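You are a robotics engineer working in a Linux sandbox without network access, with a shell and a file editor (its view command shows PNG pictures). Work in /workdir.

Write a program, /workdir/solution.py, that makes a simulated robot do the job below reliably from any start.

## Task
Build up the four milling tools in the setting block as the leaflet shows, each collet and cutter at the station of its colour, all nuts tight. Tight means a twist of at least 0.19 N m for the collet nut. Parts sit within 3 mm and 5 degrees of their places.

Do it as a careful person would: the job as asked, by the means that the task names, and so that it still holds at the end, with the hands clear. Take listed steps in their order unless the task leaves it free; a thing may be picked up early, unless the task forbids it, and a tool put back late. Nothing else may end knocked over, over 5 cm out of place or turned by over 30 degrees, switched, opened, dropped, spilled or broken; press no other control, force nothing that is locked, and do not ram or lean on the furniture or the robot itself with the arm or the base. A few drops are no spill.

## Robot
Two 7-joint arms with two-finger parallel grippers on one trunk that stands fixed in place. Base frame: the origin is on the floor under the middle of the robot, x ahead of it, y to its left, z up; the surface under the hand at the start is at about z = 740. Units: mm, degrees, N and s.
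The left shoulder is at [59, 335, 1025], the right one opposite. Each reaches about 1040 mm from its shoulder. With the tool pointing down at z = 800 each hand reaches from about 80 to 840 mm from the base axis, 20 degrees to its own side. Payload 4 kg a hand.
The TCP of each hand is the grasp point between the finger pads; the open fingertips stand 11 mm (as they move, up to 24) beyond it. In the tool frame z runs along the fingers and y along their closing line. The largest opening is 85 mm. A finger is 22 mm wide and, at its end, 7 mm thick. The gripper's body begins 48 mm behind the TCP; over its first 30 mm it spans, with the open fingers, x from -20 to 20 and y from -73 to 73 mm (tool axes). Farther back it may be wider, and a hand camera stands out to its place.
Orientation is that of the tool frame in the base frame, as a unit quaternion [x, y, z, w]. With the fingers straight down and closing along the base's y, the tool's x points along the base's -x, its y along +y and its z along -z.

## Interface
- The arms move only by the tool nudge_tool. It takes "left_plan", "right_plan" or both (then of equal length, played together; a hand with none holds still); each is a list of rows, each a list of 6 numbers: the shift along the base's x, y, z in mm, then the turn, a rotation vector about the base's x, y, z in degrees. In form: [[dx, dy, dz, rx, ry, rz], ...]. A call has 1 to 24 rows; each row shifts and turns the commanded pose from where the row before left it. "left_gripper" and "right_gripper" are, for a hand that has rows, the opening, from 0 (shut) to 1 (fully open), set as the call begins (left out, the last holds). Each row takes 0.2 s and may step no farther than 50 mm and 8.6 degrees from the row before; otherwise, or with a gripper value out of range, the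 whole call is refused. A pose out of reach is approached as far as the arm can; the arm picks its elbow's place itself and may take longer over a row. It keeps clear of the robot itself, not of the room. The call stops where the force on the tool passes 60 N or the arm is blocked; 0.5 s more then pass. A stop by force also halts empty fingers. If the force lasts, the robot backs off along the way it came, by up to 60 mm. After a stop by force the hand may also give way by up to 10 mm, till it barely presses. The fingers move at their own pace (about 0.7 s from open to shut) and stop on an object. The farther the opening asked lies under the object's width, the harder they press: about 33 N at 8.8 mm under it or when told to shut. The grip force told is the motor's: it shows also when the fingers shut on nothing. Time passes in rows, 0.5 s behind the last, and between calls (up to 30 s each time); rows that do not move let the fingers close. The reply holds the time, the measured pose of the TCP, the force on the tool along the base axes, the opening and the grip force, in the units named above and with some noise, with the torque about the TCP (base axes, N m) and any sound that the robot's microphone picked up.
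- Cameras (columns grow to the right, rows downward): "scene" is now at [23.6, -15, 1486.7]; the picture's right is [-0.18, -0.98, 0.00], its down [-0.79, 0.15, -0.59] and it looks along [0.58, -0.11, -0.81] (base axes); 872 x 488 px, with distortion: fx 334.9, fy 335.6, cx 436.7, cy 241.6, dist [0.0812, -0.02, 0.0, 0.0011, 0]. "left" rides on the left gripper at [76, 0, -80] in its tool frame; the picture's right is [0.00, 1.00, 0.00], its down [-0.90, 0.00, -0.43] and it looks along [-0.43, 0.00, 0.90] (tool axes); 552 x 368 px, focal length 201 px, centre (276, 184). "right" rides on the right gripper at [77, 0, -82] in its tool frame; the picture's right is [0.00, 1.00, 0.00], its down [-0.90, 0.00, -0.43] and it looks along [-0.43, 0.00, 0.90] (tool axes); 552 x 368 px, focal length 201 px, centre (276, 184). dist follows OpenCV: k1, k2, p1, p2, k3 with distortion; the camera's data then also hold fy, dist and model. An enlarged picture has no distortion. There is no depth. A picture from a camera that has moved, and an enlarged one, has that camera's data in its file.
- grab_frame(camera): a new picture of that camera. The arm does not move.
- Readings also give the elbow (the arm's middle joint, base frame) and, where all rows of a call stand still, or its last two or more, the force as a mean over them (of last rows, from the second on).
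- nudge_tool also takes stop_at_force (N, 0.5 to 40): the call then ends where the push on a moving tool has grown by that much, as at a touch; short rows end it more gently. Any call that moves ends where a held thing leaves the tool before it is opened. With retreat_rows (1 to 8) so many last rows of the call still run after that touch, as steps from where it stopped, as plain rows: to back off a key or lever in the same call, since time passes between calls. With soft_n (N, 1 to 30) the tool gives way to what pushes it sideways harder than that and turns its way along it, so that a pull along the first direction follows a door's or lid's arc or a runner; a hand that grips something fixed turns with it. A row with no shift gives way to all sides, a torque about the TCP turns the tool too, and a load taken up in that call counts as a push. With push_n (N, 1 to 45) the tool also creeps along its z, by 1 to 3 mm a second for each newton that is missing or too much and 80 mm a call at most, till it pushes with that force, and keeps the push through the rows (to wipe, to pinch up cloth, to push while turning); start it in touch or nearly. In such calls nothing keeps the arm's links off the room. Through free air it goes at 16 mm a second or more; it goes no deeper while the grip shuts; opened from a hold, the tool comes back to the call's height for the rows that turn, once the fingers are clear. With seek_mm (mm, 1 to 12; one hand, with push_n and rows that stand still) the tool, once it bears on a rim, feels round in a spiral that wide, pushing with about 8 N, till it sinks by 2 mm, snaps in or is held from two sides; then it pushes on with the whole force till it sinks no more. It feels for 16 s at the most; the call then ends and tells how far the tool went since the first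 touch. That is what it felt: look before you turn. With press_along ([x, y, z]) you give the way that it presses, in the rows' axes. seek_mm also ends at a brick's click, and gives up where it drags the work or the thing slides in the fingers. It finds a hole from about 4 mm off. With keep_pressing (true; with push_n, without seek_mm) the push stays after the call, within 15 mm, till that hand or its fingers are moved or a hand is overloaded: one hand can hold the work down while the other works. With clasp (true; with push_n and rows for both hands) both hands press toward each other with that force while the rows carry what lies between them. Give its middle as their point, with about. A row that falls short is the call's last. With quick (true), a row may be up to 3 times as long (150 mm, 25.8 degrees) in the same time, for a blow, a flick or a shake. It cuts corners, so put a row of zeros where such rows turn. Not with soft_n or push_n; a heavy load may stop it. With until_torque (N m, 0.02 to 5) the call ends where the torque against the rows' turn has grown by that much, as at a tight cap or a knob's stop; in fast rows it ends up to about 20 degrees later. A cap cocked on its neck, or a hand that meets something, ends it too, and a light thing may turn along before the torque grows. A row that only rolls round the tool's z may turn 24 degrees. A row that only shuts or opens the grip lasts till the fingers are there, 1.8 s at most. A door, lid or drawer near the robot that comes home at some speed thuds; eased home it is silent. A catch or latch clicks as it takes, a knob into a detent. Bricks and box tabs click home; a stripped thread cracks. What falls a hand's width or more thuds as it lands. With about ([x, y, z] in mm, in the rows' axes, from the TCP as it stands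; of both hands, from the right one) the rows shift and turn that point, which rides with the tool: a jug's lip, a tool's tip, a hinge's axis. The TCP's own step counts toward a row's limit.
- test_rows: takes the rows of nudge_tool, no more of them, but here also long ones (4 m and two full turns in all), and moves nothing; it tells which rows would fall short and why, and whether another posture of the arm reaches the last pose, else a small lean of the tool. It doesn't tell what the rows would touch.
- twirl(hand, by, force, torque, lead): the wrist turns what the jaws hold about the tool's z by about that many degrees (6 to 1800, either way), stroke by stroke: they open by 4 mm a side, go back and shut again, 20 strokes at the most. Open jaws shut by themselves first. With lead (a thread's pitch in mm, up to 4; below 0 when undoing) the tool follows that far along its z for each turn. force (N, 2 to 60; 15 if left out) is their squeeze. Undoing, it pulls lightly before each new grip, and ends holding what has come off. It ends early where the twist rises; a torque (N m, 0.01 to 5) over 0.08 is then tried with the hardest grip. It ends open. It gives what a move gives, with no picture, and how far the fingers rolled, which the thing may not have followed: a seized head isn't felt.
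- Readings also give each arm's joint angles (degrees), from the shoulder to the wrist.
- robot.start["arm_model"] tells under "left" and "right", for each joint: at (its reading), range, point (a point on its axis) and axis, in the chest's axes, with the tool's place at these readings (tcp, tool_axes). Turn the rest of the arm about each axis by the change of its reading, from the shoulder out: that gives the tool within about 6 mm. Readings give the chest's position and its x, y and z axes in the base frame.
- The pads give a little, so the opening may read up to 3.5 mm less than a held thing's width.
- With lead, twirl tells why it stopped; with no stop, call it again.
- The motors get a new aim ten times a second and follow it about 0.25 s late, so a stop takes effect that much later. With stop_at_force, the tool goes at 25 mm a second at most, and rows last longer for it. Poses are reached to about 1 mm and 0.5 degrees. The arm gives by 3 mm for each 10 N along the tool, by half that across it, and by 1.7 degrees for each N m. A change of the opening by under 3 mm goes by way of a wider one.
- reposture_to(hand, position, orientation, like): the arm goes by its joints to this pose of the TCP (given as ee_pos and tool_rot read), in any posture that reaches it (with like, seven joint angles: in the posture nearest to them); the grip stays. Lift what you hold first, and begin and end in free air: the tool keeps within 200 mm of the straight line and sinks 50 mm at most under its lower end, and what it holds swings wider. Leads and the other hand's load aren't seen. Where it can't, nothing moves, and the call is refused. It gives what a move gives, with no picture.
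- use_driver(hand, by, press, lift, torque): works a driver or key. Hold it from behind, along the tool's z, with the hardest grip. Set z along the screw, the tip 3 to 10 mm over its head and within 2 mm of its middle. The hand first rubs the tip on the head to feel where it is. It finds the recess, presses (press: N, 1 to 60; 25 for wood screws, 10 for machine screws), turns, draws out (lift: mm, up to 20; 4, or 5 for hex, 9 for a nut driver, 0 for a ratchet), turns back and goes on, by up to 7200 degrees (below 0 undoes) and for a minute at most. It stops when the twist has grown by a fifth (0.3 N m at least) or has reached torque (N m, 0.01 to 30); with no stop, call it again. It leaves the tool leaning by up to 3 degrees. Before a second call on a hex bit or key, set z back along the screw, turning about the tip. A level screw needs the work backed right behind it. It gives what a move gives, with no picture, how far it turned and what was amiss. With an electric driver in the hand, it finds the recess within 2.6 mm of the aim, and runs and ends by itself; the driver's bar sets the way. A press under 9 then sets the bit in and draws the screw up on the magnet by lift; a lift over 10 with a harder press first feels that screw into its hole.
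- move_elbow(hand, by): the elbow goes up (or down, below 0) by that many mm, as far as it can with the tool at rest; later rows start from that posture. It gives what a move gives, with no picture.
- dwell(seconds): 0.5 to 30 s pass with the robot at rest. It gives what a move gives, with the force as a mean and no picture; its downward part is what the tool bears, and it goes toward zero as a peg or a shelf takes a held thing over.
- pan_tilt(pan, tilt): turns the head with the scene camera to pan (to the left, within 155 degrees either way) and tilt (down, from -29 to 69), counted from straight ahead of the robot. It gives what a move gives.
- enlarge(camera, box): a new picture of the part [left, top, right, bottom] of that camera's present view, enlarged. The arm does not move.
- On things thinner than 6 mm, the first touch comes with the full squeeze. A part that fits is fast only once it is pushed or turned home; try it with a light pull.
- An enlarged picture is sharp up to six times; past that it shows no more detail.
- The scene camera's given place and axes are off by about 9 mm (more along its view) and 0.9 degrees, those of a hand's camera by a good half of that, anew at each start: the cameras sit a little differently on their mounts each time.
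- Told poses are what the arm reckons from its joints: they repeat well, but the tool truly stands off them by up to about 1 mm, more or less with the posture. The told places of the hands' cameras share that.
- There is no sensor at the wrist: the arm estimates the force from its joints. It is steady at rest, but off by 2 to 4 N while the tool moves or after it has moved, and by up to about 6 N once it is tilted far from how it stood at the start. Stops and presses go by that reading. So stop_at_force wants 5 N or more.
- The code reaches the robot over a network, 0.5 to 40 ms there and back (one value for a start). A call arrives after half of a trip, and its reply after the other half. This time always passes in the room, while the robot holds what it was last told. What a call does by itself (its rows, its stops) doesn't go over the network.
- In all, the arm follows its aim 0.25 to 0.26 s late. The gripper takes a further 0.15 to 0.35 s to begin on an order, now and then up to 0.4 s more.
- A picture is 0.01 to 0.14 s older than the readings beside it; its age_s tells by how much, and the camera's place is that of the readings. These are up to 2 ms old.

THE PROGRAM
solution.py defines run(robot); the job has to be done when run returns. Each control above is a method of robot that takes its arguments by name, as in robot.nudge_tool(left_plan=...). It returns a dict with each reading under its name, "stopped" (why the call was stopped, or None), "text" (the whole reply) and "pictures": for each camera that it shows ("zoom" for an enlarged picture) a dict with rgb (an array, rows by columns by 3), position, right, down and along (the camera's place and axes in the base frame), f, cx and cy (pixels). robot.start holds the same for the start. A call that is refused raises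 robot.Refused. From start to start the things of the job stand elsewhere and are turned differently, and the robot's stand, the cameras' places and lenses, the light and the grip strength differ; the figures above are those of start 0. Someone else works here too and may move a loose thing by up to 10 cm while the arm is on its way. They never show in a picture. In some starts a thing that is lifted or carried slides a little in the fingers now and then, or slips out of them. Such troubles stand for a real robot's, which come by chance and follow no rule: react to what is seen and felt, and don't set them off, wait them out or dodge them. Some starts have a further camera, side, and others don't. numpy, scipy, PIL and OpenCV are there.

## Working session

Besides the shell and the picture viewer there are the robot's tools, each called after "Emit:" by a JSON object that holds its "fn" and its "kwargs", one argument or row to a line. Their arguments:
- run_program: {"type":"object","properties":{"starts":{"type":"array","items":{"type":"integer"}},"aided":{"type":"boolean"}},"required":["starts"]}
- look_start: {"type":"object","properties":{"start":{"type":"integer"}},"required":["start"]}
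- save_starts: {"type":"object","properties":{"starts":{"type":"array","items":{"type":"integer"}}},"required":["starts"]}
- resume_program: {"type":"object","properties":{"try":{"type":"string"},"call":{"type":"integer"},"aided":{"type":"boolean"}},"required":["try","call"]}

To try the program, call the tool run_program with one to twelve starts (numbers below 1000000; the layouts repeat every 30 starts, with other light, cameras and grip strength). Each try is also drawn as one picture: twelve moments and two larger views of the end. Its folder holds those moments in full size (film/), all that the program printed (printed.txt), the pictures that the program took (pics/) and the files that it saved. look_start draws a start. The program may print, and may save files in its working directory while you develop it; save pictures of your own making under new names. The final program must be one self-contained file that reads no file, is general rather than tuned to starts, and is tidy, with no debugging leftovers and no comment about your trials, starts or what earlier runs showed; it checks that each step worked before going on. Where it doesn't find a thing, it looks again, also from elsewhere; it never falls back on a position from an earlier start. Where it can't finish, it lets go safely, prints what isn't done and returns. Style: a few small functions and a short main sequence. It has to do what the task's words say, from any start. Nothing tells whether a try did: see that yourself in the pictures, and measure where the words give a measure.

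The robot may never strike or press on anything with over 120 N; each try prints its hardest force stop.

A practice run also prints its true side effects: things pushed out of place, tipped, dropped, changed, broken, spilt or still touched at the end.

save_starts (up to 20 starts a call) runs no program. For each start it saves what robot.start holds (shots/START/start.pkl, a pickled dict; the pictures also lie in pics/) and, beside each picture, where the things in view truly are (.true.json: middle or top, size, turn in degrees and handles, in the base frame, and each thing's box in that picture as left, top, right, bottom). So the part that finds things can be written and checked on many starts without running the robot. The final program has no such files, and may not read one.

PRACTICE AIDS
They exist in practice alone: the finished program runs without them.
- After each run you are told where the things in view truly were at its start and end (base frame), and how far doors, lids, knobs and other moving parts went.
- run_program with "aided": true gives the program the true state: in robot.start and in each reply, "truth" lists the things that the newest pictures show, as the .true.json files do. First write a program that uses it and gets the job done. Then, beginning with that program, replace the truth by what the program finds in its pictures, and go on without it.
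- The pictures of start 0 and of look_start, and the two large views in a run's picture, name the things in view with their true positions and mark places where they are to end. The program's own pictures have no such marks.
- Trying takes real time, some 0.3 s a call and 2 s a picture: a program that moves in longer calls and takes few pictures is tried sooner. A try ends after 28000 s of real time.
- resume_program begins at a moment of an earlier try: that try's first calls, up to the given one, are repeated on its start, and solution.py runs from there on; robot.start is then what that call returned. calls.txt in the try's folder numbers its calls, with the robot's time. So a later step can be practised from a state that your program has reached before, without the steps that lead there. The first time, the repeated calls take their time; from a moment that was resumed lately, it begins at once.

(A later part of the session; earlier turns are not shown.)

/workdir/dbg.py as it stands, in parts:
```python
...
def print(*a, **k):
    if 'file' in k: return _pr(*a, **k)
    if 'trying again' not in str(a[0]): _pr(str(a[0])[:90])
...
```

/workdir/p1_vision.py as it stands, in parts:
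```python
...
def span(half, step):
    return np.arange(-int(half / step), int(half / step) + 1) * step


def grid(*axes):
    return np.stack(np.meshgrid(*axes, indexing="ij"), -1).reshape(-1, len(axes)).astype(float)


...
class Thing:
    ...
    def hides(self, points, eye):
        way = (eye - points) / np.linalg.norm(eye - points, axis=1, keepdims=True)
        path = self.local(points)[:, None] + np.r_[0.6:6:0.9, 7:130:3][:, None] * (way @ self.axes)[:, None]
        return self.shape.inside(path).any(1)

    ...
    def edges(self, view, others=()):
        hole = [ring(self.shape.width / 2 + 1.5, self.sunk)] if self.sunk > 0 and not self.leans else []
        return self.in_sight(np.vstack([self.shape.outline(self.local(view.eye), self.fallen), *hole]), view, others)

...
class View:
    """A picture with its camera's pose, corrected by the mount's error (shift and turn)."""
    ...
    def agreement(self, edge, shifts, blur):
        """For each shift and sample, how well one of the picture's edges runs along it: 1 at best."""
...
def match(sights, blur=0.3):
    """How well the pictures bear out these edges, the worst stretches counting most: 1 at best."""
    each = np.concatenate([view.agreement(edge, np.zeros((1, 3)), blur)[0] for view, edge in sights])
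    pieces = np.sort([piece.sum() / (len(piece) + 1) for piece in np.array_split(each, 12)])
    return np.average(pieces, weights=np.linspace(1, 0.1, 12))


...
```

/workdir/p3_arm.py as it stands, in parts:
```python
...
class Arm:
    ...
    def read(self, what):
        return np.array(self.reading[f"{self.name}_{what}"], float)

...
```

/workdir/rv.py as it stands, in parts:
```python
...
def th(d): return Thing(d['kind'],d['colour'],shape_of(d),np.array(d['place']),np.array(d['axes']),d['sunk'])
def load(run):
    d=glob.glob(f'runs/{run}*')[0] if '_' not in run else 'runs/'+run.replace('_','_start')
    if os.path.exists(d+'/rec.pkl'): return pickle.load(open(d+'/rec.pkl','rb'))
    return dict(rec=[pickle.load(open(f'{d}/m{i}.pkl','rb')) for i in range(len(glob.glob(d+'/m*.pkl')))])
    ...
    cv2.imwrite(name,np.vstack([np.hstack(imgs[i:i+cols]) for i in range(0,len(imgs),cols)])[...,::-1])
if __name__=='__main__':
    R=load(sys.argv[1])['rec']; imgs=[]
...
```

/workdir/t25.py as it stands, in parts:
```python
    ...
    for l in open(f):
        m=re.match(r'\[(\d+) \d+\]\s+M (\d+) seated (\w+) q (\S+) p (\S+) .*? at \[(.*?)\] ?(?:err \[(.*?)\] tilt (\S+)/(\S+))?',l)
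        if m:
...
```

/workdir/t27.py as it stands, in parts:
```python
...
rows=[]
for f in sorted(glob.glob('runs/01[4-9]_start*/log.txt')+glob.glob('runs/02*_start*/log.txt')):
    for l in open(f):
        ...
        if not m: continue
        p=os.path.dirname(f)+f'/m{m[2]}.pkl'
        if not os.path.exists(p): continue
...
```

View /workdir/v/rv.png

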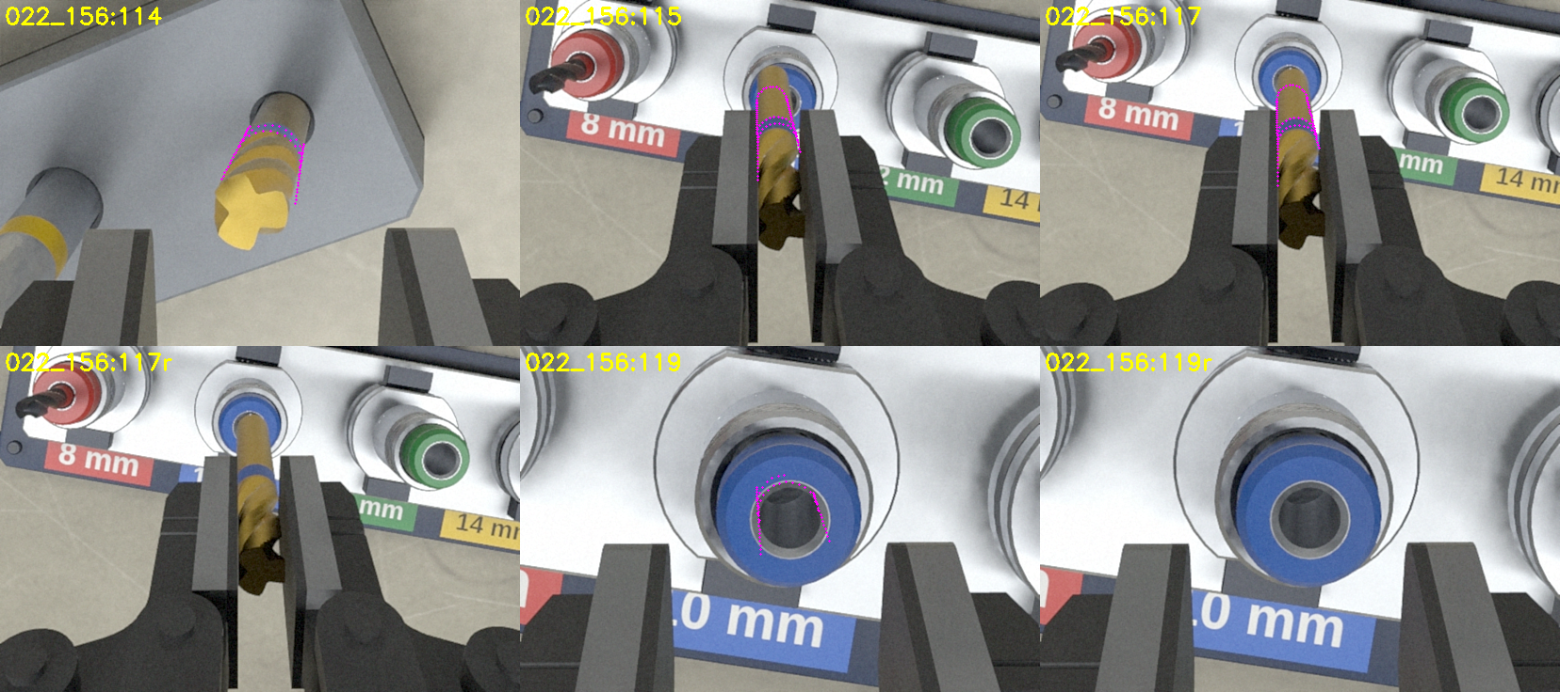

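```bash
cd /workdir && cat > t33.py <<'E'
exec(open('rv.py').read().split("if __name__")[0])
import re,collections
D=collections.defaultdict(list)
for f in sorted(glob.glob('runs/01[5-9]_start*/log.txt')+glob.glob('runs/02*_start*/log.txt')):
    for l in open(f):
        m=re.match(r'\[(\d+) \d+\]\s+M (\d+) seated (\w+) q (\S+) p (\S+) .*? at \[(.*?)\] ?(?:err \[(.*?)\] tilt (\S+)/(\S+))?',l)
        if not m: continue
        p=os.path.dirname(f)+f'/m{m[2]}.pkl'
        if not os.path.exists(p): continue
        r=pickle.load(open(p,'rb')); v=View(*r['views'][0]); t=th(r['things'][0]); others=[th(d) for d in r['others']]
        e=np.linalg.norm(np.array(m[7].split(),float)) if m[7] else 99
        E=others[-1].edges(v,others); E=E[t.hides(E[:,:3],v.eye)]
        sh=grid(span(1,.5),span(1,.5),[0]); a=v.agreement(E,sh,.3).sum(1).max()/(len(E)+3)
        D[m[3],e<8].append((round(float(a),2),len(E),f.split('/')[1].replace('_start','_')+':'+m[2]))
for k in sorted(D): print(k,len(D[k]),'minN',min(x[1] for x in D[k]),sorted(D[k],reverse=bool(k[1]))[:7])
E
timeout 560 python3 t33.py; grep -h -A1 "check_load cutter" runs/022_*/log.txt | grep -v "^--" | paste - - | sed 's/  */ /g; s/.*q /q /; s/moved.*err/err/; s/\[[0-9]* [0-9]*\] LOAD//' | awk '{split($0,a,"tilt "); split(a[2],b,"[/ \t]"); if (b[2]>=2) print}'
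```

```text
('collet', np.False_) 3 minN 0 [(0.0, 0, '016_44:27'), (0.0, 0, '016_46:20'), (0.88, 28, '021_135:52')]
('collet', np.True_) 194 minN 16 [(0.79, 21, '015_36:15'), (0.67, 16, '020_131:24'), (0.66, 30, '018_100:31'), (0.65, 30, '016_42:43'), (0.64, 31, '015_42:13'), (0.62, 30, '020_124:32'), (0.61, 31, '018_104:31')]
('cutter', np.False_) 5 minN 24 [(0.57, 24, '015_40:21'), (0.81, 33, '022_156:119'), (0.86, 26, '015_33:27'), (0.86, 43, '015_42:15'), (0.89, 43, '020_135:72')]
('cutter', np.True_) 170 minN 20 [(0.26, 46, '018_93:47'), (0.22, 34, '018_99:48'), (0.22, 28, '015_39:30'), (0.21, 38, '020_135:70'), (0.2, 28, '018_100:35'), (0.19, 26, '018_93:35'), (0.18, 46, '019_3:47')]
('holder', np.False_) 3 minN 108 [(0.25, 111, '018_99:15'), (0.61, 134, '016_33:17'), (0.95, 108, '021_135:1')]
('holder', np.True_) 211 minN 103 [(0.7, 103, '015_39:8'), (0.66, 103, '020_122:12'), (0.64, 103, '020_122:8'), (0.53, 103, '015_32:4'), (0.44, 107, '019_8:7'), (0.39, 120, '017_72:47'), (0.39, 103, '015_42:9')]
('nut', np.False_) 1 minN 8 [(0.68, 8, '019_3:61')]
('nut', np.True_) 166 minN 0 [(0.67, 7, '021_150:106'), (0.59, 5, '020_13:84'), (0.55, 4, '019_106:90'), (0.49, 3, '016_35:56'), (0.49, 3, '015_35:19'), (0.47, 7, '017_63:160'), (0.45, 10, '018_102:70')]
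q 0.59 p 0.51 err [ 0.2 -0.9 -0.1] tilt 1.5/2	 1.58 1.58 slid [ 0.1 -0.3 -0. ] swung 1
q 0.28 p 0.69 err [-0.2 -0.3 -1.7] tilt 1.0/4	 1.34 1.34 slid [-0.9 0.3 -3.7] swung 0
q 0.48 p 0.82 err [-1.9 -0.2 -5.6] tilt 1.1/9	 1.34 1.34 slid [ 1.2 -0.4 -15. ] swung 1
q 0.53 p 0.80 err [-1.4 -1. -5.2] tilt 1.1/8	 1.41 1.41 slid [ 0.7 -0.7 -14.1] swung 2
```

```bash
cd /workdir && cat build.sh && wc -l p*.py && cat p4_job.py
```

```text
cat p1_vision.py p2_find.py p3_arm.py p4_job.py > solution.py
for x in "$@"; do cat $x.py >> solution.py; done
python3 -c "import ast,sys; ast.parse(open('solution.py').read())" && wc -l solution.py
  517 p1_vision.py
  134 p2_find.py
  278 p3_arm.py
  507 p4_job.py
 1436 total


# ---------------------------------------------------------------- keeping clear of things

def hand_points(width):
    """Points on the outside of the hand, its wrist and its camera, in the tool frame."""
    body = [grid((-20, 20), span(73, 24), [-48]), grid((-42, 0, 42), span(60, 30), (-82, -150)),
            grid((-55, 55), span(50, 50), (-200, -260, -320)), grid((55, 78, 100), span(22, 22), (-68, -115))]
    return np.vstack(finger_boxes(width) + body + [grid([0], (-width / 2 - 7, width / 2 + 7), [fingertip(width)])])


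class Relief:
    """How high things stand on the bench."""

    def __init__(self, clutter, block, parts):
        spots = bench_spots(CELL, 0)
        heights, local = clutter.ravel().copy(), abs(block.local(spots))
        heights[(local[:, 0] < 64) & (local[:, 1] < 174)] = BENCH + 9
        heights[(local[:, 0] < 36) & (local[:, 1] < 154)] = block.place[2] + 10
        for part in parts:
            for z in np.linspace(0, part.shape.height, 7):
                radius, point = part.shape.radius(z), part.point(z)
                near = apart(spots, point) < radius + 1
                heights[near] = np.maximum(heights[near], point[2] + (radius if part.lies else 0))
        self.near, self.wide = (ndimage.maximum_filter(as_map(heights), size) for size in (3, 9))

    @staticmethod
    def at(heights, points):
        cells = np.clip(np.rint((points[..., :2] - AREA[:, 0]) / CELL), 0, np.subtract(heights.shape, 1))
        return heights[tuple(np.moveaxis(cells.astype(int), -1, 0))]

    def overlaps(self, poses, points):
        """How deep these tool points reach into things at each pose: as they are, and with room to spare."""
        points = poses[:, None, :3] + points @ tool_axes(*poses[:, 3:].T).transpose(0, 2, 1)
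        return [(self.at(heights, points) - points[..., 2]).max(1) for heights in (self.near, self.wide)]

    def crowding(self, poses, points):
        """A cost for coming near things; a forbidding one if more than the fingertips would come near the bench."""
        near, wide = self.overlaps(poses, points)
        lowest = poses[:, 2] + (tool_axes(*poses[:, 3:].T)[:, 2] @ points[points[:, 2] < -40].T).min(1)
        return np.clip(near, 0, 60) / 2 + np.clip(wide, 0, 30) / 15 + 100 * (lowest < BENCH + 8)

    @property
    def room(self):
        """For each cell, how far it is from the nearest thing."""
        return CELL * ndimage.distance_transform_edt(self.near < BENCH + 1)

    def free_spots(self):
        """Places with room all round to set a part down, within easy reach."""
        spots, room = bench_spots(CELL, BENCH), np.minimum(self.room.ravel(), 65)
        return [spots[(room - apart(spots, wanted) / 6).argmax()] for wanted in grid([520], (150, -100, -350))]


def grip_yaws(thing):
    return wrap(heading(thing.axes[:, 2]), 180) + span(180, 180) if thing.lies else span(200, 10)


def grip_poses(thing, depth, *angles):
    yaw, tilt, bank, depth = np.broadcast_arrays(*angles, depth)
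    way = tool_axes(yaw, tilt, bank)[:, :, 2]
    return np.c_[thing.held_spot + (depth - fingertip(thing.width))[:, None] * way, yaw, tilt, bank]


def grip_depth(part, yaw, tilt, bank):
    """How far the fingertips may go past the held spot."""
    tilt, bank = np.radians(abs(tilt)), np.radians(abs(bank))
    room = part.shape.holds[0] - part.shape.floor
    if part.fallen:
        room = part.held_spot[2] - max(part.hull[:, 2].min(), BENCH) - (1 if part.kind == "cutter" else 2.5)
    room = (room - (part.opening(yaw) / 2 + 7) * np.sin(bank)) / np.cos(bank)
    return np.minimum((room - 11 * np.sin(tilt)) / np.cos(tilt), 14)


def clearance(part, tilt):
    """How far over its grip pose the hand is clear of the part."""
    return part.hull[:, 2].max() - part.held_spot[2] + 28 + abs(tilt) / 8


def ways(arm, part, goal, skew, relief, tried):
    """The cheapest ways for this arm to bring the part to the goal: cost, pick pose and put pose.

    With a skew, the fingers come at that angle to a lying part, and turn it as they shut.
    """
    hand = hand_points(part.opening(heading(part.axes[:, 2]) + skew))
    part = replace(part, hold=goal.hold).turned(skew * UP, part.shape.holds[goal.hold])
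    banks = span(20 * (part.kind == "holder" if part.lies else part.leans), 10)
    yaw, tilt, bank, put_yaw = grid(grip_yaws(part), span(56, 8), banks, grip_yaws(goal)).T
    slant = wrap(tilt - lean(part.axes[:, 2], yaw))
    put_tilt = wrap(slant + lean(goal.axes[:, 2], put_yaw))
    flats = tool_axes(put_yaw, put_tilt) @ tool_axes(yaw, tilt).transpose(0, 2, 1) @ part.axes[:, 0]
    miss = wrap(heading(goal.axes[:, 0]) - heading(flats), 180) * goal.keyed
    depth = grip_depth(part, yaw, tilt, bank)
    picks, puts = grip_poses(part, depth, yaw, tilt, bank), grip_poses(goal, depth, put_yaw + miss, put_tilt, 0)
    cost = (tilt / 40) ** 2 + (put_tilt / (25 + 45 * part.fallen)) ** 2 + abs(bank) / 10 + abs(put_yaw - yaw) / 400
    cost += np.maximum(4 + 6 * part.fallen - depth, 0) / 2 + 15 * (depth < 0) * (not part.lies) + abs(skew) / 4
    cost += arm.strain(raised(picks, 70)) + arm.strain(raised(puts, 70))
    cost += sum(2.0 * (abs(picks - pick) < [20, 20, 20, 35, 12, 15]).all(1) for pick in tried)
    end_on = (part.kind == "cutter") & (abs(slant - 44) < 18)       # the camera would look along it
    square = abs(tool_axes(yaw, tilt, bank)[:, :, 1] @ part.axes[:, 2]) < 0.12
    usable = np.flatnonzero((abs(miss) <= 5) & (-58 < put_tilt) & (put_tilt < 93) & square & ~end_on & (cost < 40))
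    if not len(usable):
        return []
    cost = cost[usable] + relief.crowding(picks[usable], hand) + relief.crowding(puts[usable], hand)
    return [(cost[i], picks[usable[i]], puts[usable[i]]) for i in np.argsort(cost)[:60:4] if cost[i] < 100]


def stopovers(part, spot):
    """Ways to set the part down at this spot for a better grip, each after its cost."""
    if part.kind != "cutter":
        yield 6, replace(part, place=spot, axes=np.eye(3), hold=int(part.fallen))
    if part.fallen and not (part.lies and apart(part.middle, spot) < 30):
        for laid in lying(part)[:13:12]:
            place = laid.place + (spot - laid.middle) * [1, 1, 0]
            yield from ((12, replace(laid, place=place, hold=hold)) for hold in range(1, len(part.shape.holds)))


# ---------------------------------------------------------------- the job

SEAT = {"holder": -26.0, "collet": 31.0, "cutter": 23.0, "nut": 51.0}     # a seated part's foot, over the block's top
MOUTH = {"holder": 0.0, "collet": 55.0, "cutter": 68.0, "nut": 86.0}      # where its foot is when it begins to enter
SURE = {"holder": 0.5, "collet": 0.5, "cutter": 0.45, "nut": 0.68}       # the score from which a find counts
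TRAVEL = 5.0                                                          # a nut goes down this far on its thread
VIEWPOINTS = {"left": [(450, 230, 0), (545, 270, 48), (550, 230, 15), (700, 200, 15)],      # x, y and tilt
              "right": [(450, -150, 0), (530, -150, 15), (680, -170, 15), (545, -340, 48), (700, -500, 15),
                        (550, -520, 15), (535, -570, 48), (450, -520, 0)]}


def scans(visits):
    """The wide views, and the enlarged ones, that the arms take on these visits."""
    wides, tiles = zip(*(arm.scan() for arm in visits))
    return wides, sum(tiles, [])


class Job:
    def __init__(self, robot):
        self.robot = robot
        self.arms = [Arm(robot, name) for name in ("left", "right")]
        self.block = self.clutter = None
        self.loose = ([Thing("holder", "steel", HOLDER) for _ in SIZES] + [Thing("nut", "black", NUT) for _ in SIZES]
                      + [Thing("collet", colour, collet(size)) for colour, size in SIZES.items()]
                      + [Thing("cutter", colour, cutter(size)) for colour, size in SIZES.items()])
        self.stacks = {colour: [] for colour in SIZES}
        self.refuted = []       # parts as they were thought to be where a close look did not show them
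        self.tried = []         # pick poses that have not got the present part into its seat

    def known(self, but=None):
        parts = self.loose + sum(self.stacks.values(), [])
        return [part for part in parts if part.place is not None and part is not but]

    def around(self, part):
        return [self.block] + [other for other in self.known(part) if apart(other.middle, part.middle) < 100]

    def relief(self, but=None):
        return Relief(self.clutter, self.block, self.known(but))

    # -- getting about

    def route(self, arm, start, end, part=None):
        """Poses from start to end: up, across and down. A load goes round the block's front where it can."""
        if self.clutter is None:
            return [end]
        corners = np.array([start, start, end, end])
        if apart(start, end) > 120:
            in_front = arm.load and start[0] < self.block.place[0] + 80 and abs(corners[:, 4]).max() < 20
            corners[1:3, 0] = np.minimum(corners[1:3, 0], self.block.place[0] + (-100 if in_front else 30))
        points = hand_points(arm.width)
        if arm.load:
            points = np.vstack([points, arm.load.hull[::4]])
        path = np.vstack([np.linspace(a, b, 40) for a, b in zip(corners, corners[1:])]) * [1, 1, 0, 1, 1, 1]
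        height = self.relief(part).overlaps(path, points)[1].max() + (8 + SLIDE if arm.load else 15)
        corners[:, 2] = max(height, min(start[2], end[2]))
        corners[:2, 2], corners[2:, 2] = max(corners[0, 2], start[2]), max(corners[0, 2], end[2])
        poses = [start]
        for pose in (*corners, end):
            if np.abs(pose - poses[-1]).max() > 1:
                poses.append(pose)
        return poses[1:] or [end]

    def make_room(self, arm):
        """Parks every arm but this one; and this one too, if its joints have to be unwound."""
        for other in self.arms:
            if not other.load and (other.wound_up or other is not arm and apart(other.pose, other.home) > 20):
                other.nudge(other.rows_to(self.route(other, other.pose, other.home)))
                if other.wound_up or apart(other.pose, other.home) > 20:
                    other.unwind(other.home)

    def go(self, arm, pose, opening=None, part=None):
        arm.move(*self.route(arm, arm.pose, pose, part), opening=opening)

    # -- finding

    def visit(self, arm, poses):
        """Yields the arm at each of these poses, or as near to it as it gets."""
        self.make_room(arm)
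        for pose in poses:
            arm.nudge(arm.rows_to(self.route(arm, arm.pose, pose)), 85)
            yield arm

    def visit_near(self, place):
        arm = min(self.arms, key=lambda arm: apart(arm.shoulder, place) + 60 * arm.side)
        return self.visit(arm, arm.viewpoints(place))

    def visit_all(self, shift):
        for arm in self.arms:
            yield from self.visit(arm, [viewpoint(x, y + shift, 0, tilt) for x, y, tilt in VIEWPOINTS[arm.name]])

    def inspect(self, find):
        """The find as measured in close-ups from two sides; None if they do not bear it out."""
        views = [arm.look_at([find], 25) for arm in self.visit_near(find.middle)]
        others = self.around(find)
        free = find.lies or find.sunk > 0       # its height and its slope are in doubt
        errors = [3, 3, 2, 3, 3, 3] if free else [3, 3, 1, 0, 0, 5]
        [seen], quality = max((measure([guess], views, (9, 9, 18 * free), errors, others, find.twist(90))
                               for guess in variants(find)), key=itemgetter(1))
        clear = quality > (0.48 if find.kind == "nut" else 0.27)
        return seen if clear and max(seen.painted(view, others) for view in views) > 0.2 else None

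    def identify_missing(self, views, fallen=True):
        """Gives the parts without a place the best finds that no other part has. Doubtful finds are inspected first."""
        missing = {(part.kind, part.colour): part for part in self.loose if part.place is None}
        wanted = [[standing(part)] + (lying(part) if fallen else []) for part in missing.values()]
        for score, find in search(views, wanted, self.block):
            score -= 0.25 * sum(other.like(find) and other.rests_like(find) for other in self.refuted)
            part = next((part for part in self.loose if part.like(find) and part.place is None), None)
            sure = score > SURE[find.kind] and not (find.fallen or find.leans)
            if part and (sure or fallen and score > 0.22) and not any(find.clashes(other) for other in self.known()):
                find = find if sure else self.inspect(find)
                if find:
                    part.place, part.axes, part.sunk = find.place, find.axes, find.sunk

    def prepare(self):
        for arm in self.arms:
            arm.unwind(np.array([530, 330 * arm.side, 1030, 0, 15, 0]))
            arm.calibrate()
        for shift in (0, 70, -70):
            wides, tiles = scans(self.visit_all(shift))
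            self.block = find_block(tiles)
            if self.block:
                break
        else:
            raise Trouble("the setting block was not found")
        self.identify_missing(tiles, fallen=False)
        self.identify_missing(tiles)
        self.clutter = clutter_map(wides)
        for part in self.known():
            away = as_map(apart(bench_spots(CELL, 0), part.middle))
            if part.kind != "cutter":
                self.clutter[away < part.shape.width / 2 + 7] = BENCH
            if part.colour in SIZES:
                self.clutter[away < 45] = np.minimum(self.clutter[away < 45], BENCH + 25)

    def find_again(self, part, near):
        """Looks for a lost part: around where it was, then over the whole bench."""
        part.place = None
        rounds = [self.visit_all(shift) for shift in (70, -70, -220, 220)]
        for visits in rounds if near is None else [self.visit_near(near), *rounds]:
            self.identify_missing(scans(visits)[1])
            if part.place is not None:
                return
        raise Trouble(f"the {part.kind} was not found")

    # -- taking and putting

    def seat(self, part, colour):
        stack = self.stacks[colour]
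        place = stack[0].place if stack else self.block.place + self.block.axes @ BLOCK.stations[colour]
        place = np.r_[place[:2], self.block.place[2] + SEAT[part.kind]]
        return replace(part, place=place, axes=self.block.axes @ turn_z(90), sunk=-np.inf,
                       keyed=part.kind == "holder", hold=int(part.fallen))

    def plan(self, part, seat):
        """An arm, its pick and put poses, and the goal: the seat, or a place on the way to it."""
        relief = self.relief(part)
        goals = [] if part.fallen and part.kind == "holder" else [(0, seat)]
        goals += [stop for spot in relief.free_spots() for stop in stopovers(part, spot)]
        skews = span(35 * (part.lies and part.kind != "holder"), 35)
        options = [(extra + cost, arm, pick, put, goal) for extra, goal in goals for arm in self.arms for skew in skews
                   for cost, pick, put in ways(arm, part, goal, skew, relief, self.tried)]
        for _, arm, pick, put, goal in sorted(options, key=itemgetter(0))[:80]:
            self.make_room(arm)
            if arm.reaches([raised(pick, 60), pick, *np.linspace(raised(pick, 90), raised(put, 90), 8), put]):
                return arm, pick, put, goal
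        self.refuted.append(replace(part))
        raise Lost(f"the {part.kind} is out of reach")

    def sight(self, arm, part):
        """Measures the part from over it. Tells how far its held spot and its heading were off, or None."""
        view, frame = arm.look_at([part], 14), turn_z(arm.pose[3])
        errors = [3, 3, 0.3 + 2 * part.lies, 0, 5 * part.lies, 5]
        others = self.around(part)
        [seen], quality = measure([part], [view], (9, 9, 1.5 * (part.kind == "collet")), errors, others,
                                  part.twist(90), frame)
        if quality < 0.25 or seen.painted(view, others) < 0.12:
            return None
        turned = wrap(heading(seen.axes.T) - heading(part.axes.T), 180)
        off = np.r_[seen.held_spot - part.held_spot, turned[2] * part.lies, 0, 0]
        part.place, part.axes = seen.place, seen.axes
        if abs(turned[0]) > 25 and not part.fallen:
            raise Trouble(f"the {part.kind} has been turned")
        return off

    def back_off(self, arm, part):
        """Notes what the finger on the more crowded side has met, and rolls a lying part away from it."""
        middle, room = arm.place + fingertip(arm.width) * arm.axes[:, 2], self.relief(part).room
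        away = max((arm.axes[:, 1], -arm.axes[:, 1]), key=lambda way: Relief.at(room, middle + 35 * way)) * [1, 1, 0]
        met = as_map(apart(bench_spots(CELL, 0), middle - (arm.width / 2 + 4) * away) < 5)
        self.clutter[met] = np.maximum(self.clutter[met], middle[2])
        if part.lies and middle[2] < part.held_spot[2] + part.width / 3:
            arm.nudge([[0, 0, 2.5, 0, 0, 0]] + [np.r_[3 * away, 0, 0, 0]] * 6, stop_at_force=9)
            part.place = part.place + (arm.place - middle) @ away * away

    def approach(self, arm, part, pick):
        """Brings the open fingers down around the part."""
        above = clearance(part, pick[4])
        self.go(arm, raised(pick, above), part.opening(pick[3]))
        for _ in range(3):
            off = self.sight(arm, part)
            if off is None:
                self.refuted.append(replace(part))
                raise Lost(f"the {part.kind} is not where it was")
            pick = pick + off
            self.go(arm, raised(pick, above))
            if np.abs(off).max() < 5:
                break
        thin = part.lies and part.kind == "cutter"      # the fingertips feel for what it lies on
        if arm.lower(np.linalg.norm(arm.place - pick[:3]) + 4 * thin, step=4 - 2 * thin) and arm.place[2] > pick[2] + 3:
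            self.back_off(arm, part)
            arm.move(raised(arm.pose, above))
            raise Trouble(f"the fingers met something beside the {part.kind}")
        if not thin:
            arm.settle(pick[:3], 0.9)
        return pick

    def take(self, arm, part, pick):
        pick = self.approach(arm, part, pick)
        arm.grip(0)
        if not min(part.width, 2 * part.shape.flat) - 3.8 < arm.width < part.width + 1.5 + part.fallen:
            arm.grip(part.opening(pick[3]))
            arm.move(raised(pick, clearance(part, pick[4])))
            raise Lost(f"the fingers missed the {part.kind}")
        arm.note_grip(part)

    def set_down(self, arm, part, goal, yaw):
        self.go(arm, raised(arm.pose_for(goal, yaw), 8 + SLIDE + 25 * (goal.sunk > 0)), part=part)
        arm.check_load()
        pose = arm.pose_for(goal, yaw)
        arm.move(raised(pose, arm.held.place[2] - goal.place[2]))
        arm.lower(arm.place[2] - pose[2] + 10, step=3)
        part.place = arm.held.place * [1, 1, 0] + goal.place * UP
        part.axes = arm.held.axes if goal.lies else upright(arm.held.axes)
        self.release(arm, part)

    def release(self, arm, part):
        arm.let_go()
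        arm.move(raised(arm.pose, clearance(part, arm.pose[4])))

    def check_station(self, arm, part, colour):
        """Measures the station past the held part: the block, or what stands in it."""
        stack = self.stacks[colour]
        view = arm.look_at(stack[-2:], 8) if stack else arm.look_at([self.seat(part, colour)], 45)
        others = [arm.held] + [other for beside in self.stacks.values() if beside is not stack for other in beside]
        things = stack or [self.block]
        seen, quality = measure(things, [view], (4.5, 4.5, 0), [2, 2, 0.3, 0, 0, 0.5 * (not stack)], others)
        if quality < 0.15:
            raise Trouble(f"the {colour} station does not look as it should")
        for thing, fitted in zip(things, seen if quality > 0.33 else ()):
            thing.place, thing.axes = np.r_[fitted.place[:2], thing.place[2]], fitted.axes

    def insert(self, arm, part, colour, yaw):
        """Brings the held part over the station, measures both, and lowers it into its seat."""
        seat = self.seat(part, colour)
        mouth = MOUTH[part.kind] - SEAT[part.kind]
        over = mouth + 10 + SLIDE
        self.go(arm, raised(arm.pose_for(seat, yaw), over), part=part)
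        for attempt in range(3):
            arm.check_load()
            self.check_station(arm, part, colour)
            aim = self.seat(part, colour)
            pose = arm.pose_for(aim, yaw)
            height = max(arm.held.place[2] - aim.place[2] - 4, mouth + 3)
            arm.move(raised(pose, height))
            if not arm.lower(height - mouth - 3):
                arm.settle(aim.place + (mouth + 3) * UP, 0.5, arm.load.place)
            gap = self.sink(arm, aim, mouth)
            if gap < min(mouth - 10, 12):
                part.place, part.axes, part.sunk = aim.place, aim.axes, -np.inf
                self.release(arm, part)
                return gap
            arm.move(raised(arm.pose, over - (arm.held.place - aim.place)[2]))
        raise Trouble(f"the {part.kind} does not go into the {colour} station")

    def sink(self, arm, seat, mouth):
        """Lowers the held part, feeling for the way in where it catches. Tells how far over its seat it ends."""
        def gap():
            return (arm.held.place - seat.place)[2]

        arm.lower(gap() + 1, step=3)
        if gap() > mouth - 6 and seat.kind != "nut":
            arm.nudge(STILL * 2, push_n=10, seek_mm=4, press_along=[0, 0, -1])
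            arm.lower(gap() + 1, step=3)
        start = gap()
        for swing in [4, -4, -4, 4, 4, 4, 4, -4, -4, -4, -4, -4, -4] if seat.keyed and 3 < start < 14 else ():
            arm.nudge([[0, 0, 0, 0, 0, swing / 5]] * 5, push_n=8, press_along=[0, 0, -1],
                      about=(arm.held.place - arm.place).tolist())
            if gap() < start - 4:
                break
        return gap()

    def seated(self, arm, part, colour, gap):
        """Looks whether the released part sits in its seat. A cutter's height is felt better than it is seen."""
        view, others = arm.look_at([part], 14), [self.block, *self.stacks[colour]]
        [seen], quality = measure([part], [view], (0.5, 0.5, 12), [0.4, 0.4, 4, 0.5, 0.5, 2], others, part.twist(20))
        if quality < 0.25 or seen.painted(view, others) < 0.2:
            seen = self.inspect(part) if gap < np.inf else None
        if not seen:
            raise Lost(f"the {part.kind} is not in its station")
        gap = min(seen.place[2] - part.place[2], gap if part.kind == "cutter" else np.inf)
        part.place, part.axes = seen.place, upright(seen.axes)
        return gap < 2.5

    def transfer(self, part, colour):
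        """One move of the part toward its seat. Tells whether it is seated now."""
        seat = self.seat(part, colour)
        arm, pick, put, goal = self.plan(part, seat)
        part.hold = goal.hold
        self.tried.append(pick)
        self.take(arm, part, pick)
        try:
            if goal is not seat:
                return self.set_down(arm, part, goal, put[3])
            gap = self.insert(arm, part, colour, put[3])
        except Trouble as trouble:
            if arm.load:
                self.set_down(arm, part, replace(part), pick[3])
                raise
            if goal is not seat or apart(arm.place, put) > 20:
                part.place = (part.middle + arm.place) / 2
                raise Lost(str(trouble))
            part.place, part.axes, part.sunk, gap = seat.place, seat.axes, -np.inf, np.inf
            arm.move(raised(arm.pose, 10), opening=part.opening(put[3]))
        return self.seated(arm, part, colour, gap)

    def fit_part(self, kind, colour):
        """Gets a part of this kind into the station."""
        parts = [part for part in self.loose if part.kind == kind and part.colour in (colour, "steel", "black")]
        part = max(parts, key=lambda part: -np.inf if part.place is None else part.place[1])
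        lost, self.tried = part.place is None, []
        for _ in range(12):
            if lost:
                self.find_again(part, part.place)
            try:
                lost = False
                if self.transfer(part, colour):
                    self.loose.remove(part)
                    part.place = self.seat(part, colour).place
                    return self.stacks[colour].append(part)
            except Trouble as trouble:
                print(f"{colour} station: {trouble}; trying again")
                lost = isinstance(trouble, Lost)
                for arm in self.arms:
                    arm.give_up_load()
        raise Trouble(f"the {kind} could not be fitted")

    def screw_down(self, nut, colour, attempt):
        """Screws the nut down, from another side at each attempt. Tells whether it became tight at the thread's end."""
        poses = grip_poses(nut, NUT.holds[0] - NUT.floor, span(90, 30), 0, 0)
        options = [(strain + (apart(arm.place, nut.place) > 80), arm, pose)
                   for arm in self.arms for pose, strain in zip(poses, arm.strain(raised(poses, 50)))]
        _, arm, pose = sorted(options, key=itemgetter(0))[attempt]
        self.make_room(arm)
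        self.approach(arm, nut, pose)
        turns, tight = arm.screw()
        arm.move(raised(arm.pose, clearance(nut, 0) + 25))
        view, others = arm.look_at([nut], 14), self.stacks[colour][:-1]
        [seen], quality = measure([nut], [view], (1.5, 1.5, 7.5), [1, 1, 4, 0, 0, 0], others)
        nut.place = seen.place
        travel = max(turns * THREAD, self.seat(nut, colour).place[2] - seen.place[2])
        return tight and quality > 0.25 and travel > TRAVEL - 1.5

    def tighten(self, colour):
        for attempt in range(4):
            try:
                if self.screw_down(self.stacks[colour][-1], colour, attempt):
                    return
            except Trouble as trouble:
                print(f"{colour} station: {trouble}; trying again")
        raise Trouble("the nut did not screw down")


def run(robot):
    job, undone = Job(robot), {}
    try:
        job.prepare()
    except Trouble as trouble:
        return print(f"Nothing is built: {trouble}.")
    for kind in ("holder", "collet", "cutter", "nut"):
        for colour in SIZES:
            try:
                if colour not in undone:
                    job.fit_part(kind, colour)
                    if kind == "nut":
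                        job.tighten(colour)
            except Trouble as trouble:
                undone[colour] = trouble
    job.make_room(None)
    for colour, trouble in undone.items():
        print(f"The {colour} tool is not finished: {trouble}.")
```

```bash
cd /workdir && cat t33.py && cat t32.py
```

```text
exec(open('rv.py').read().split("if __name__")[0])
import re,collections
D=collections.defaultdict(list)
for f in sorted(glob.glob('runs/01[5-9]_start*/log.txt')+glob.glob('runs/02*_start*/log.txt')):
    for l in open(f):
        m=re.match(r'\[(\d+) \d+\]\s+M (\d+) seated (\w+) q (\S+) p (\S+) .*? at \[(.*?)\] ?(?:err \[(.*?)\] tilt (\S+)/(\S+))?',l)
        if not m: continue
        p=os.path.dirname(f)+f'/m{m[2]}.pkl'
        if not os.path.exists(p): continue
        r=pickle.load(open(p,'rb')); v=View(*r['views'][0]); t=th(r['things'][0]); others=[th(d) for d in r['others']]
        e=np.linalg.norm(np.array(m[7].split(),float)) if m[7] else 99
        E=others[-1].edges(v,others); E=E[t.hides(E[:,:3],v.eye)]
        sh=grid(span(1,.5),span(1,.5),[0]); a=v.agreement(E,sh,.3).sum(1).max()/(len(E)+3)
        D[m[3],e<8].append((round(float(a),2),len(E),f.split('/')[1].replace('_start','_')+':'+m[2]))
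for k in sorted(D): print(k,len(D[k]),'minN',min(x[1] for x in D[k]),sorted(D[k],reverse=bool(k[1]))[:7])
exec(open('ly.py').read().split("if __name__=='__main__':\n    for s")[0])
for run in ('020_131','021_131','021_134','021_135','021_137','021_138','021_139','021_150','021_153'):
    L=open(run_dir(run)+'log.txt').read(); B=block_of(run); done=0
    for m in re.finditer(r'\[(\d+) \d+\]\s+S cutter (\w+) (?:61|49)',L):
        c=min(k for k in calls(run) if k>=int(m[1])); col=m[2]; V=views_of(run,c)
        T=[t for t in pickle.load(open(run_dir(run)+f't{c}.pkl','rb')) if NAMES.get(t['name'])==('cutter',col)]
        if len(V)>8 or not T or done>1: continue
        done+=1; t=T[0]; p=Thing('cutter',col,cutter(SIZES[col])); o=search(V,[[standing(p)]+lying(p)],B); s,find=o[0]
        out=f"{run} {c} {col} true {t['centre']} {t.get('tilt',0)} find {s:.2f} {(find.middle-t['centre']).round()} {np.degrees(np.arccos(find.axes[2,2])):.0f}"
        k=re.search(r'\[(\d+) \d+\]\s+M (\d+) <genexpr> cutter',L[m.end():])
        if k and int(k[1])<=c:
            r=pickle.load(open(run_dir(run)+f'm{k[2]}.pkl','rb')); W=[View(*x) for x in r['views']]; t0=time.time(); free=find.lies or find.sunk>0
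            [seen],q=max((measure([g],W,(9,9,18*free),[3,3,2,3,3,3],[B],0) for g in variants(find)),key=itemgetter(1))
            out+=f" | q {q:.2f} {(seen.middle-t['centre']).round(1)} {np.degrees(np.arccos(seen.axes[2,2])):.1f} p {max(seen.painted(v) for v in W):.2f} {time.time()-t0:.0f}s"
        print(out,flush=True)
```

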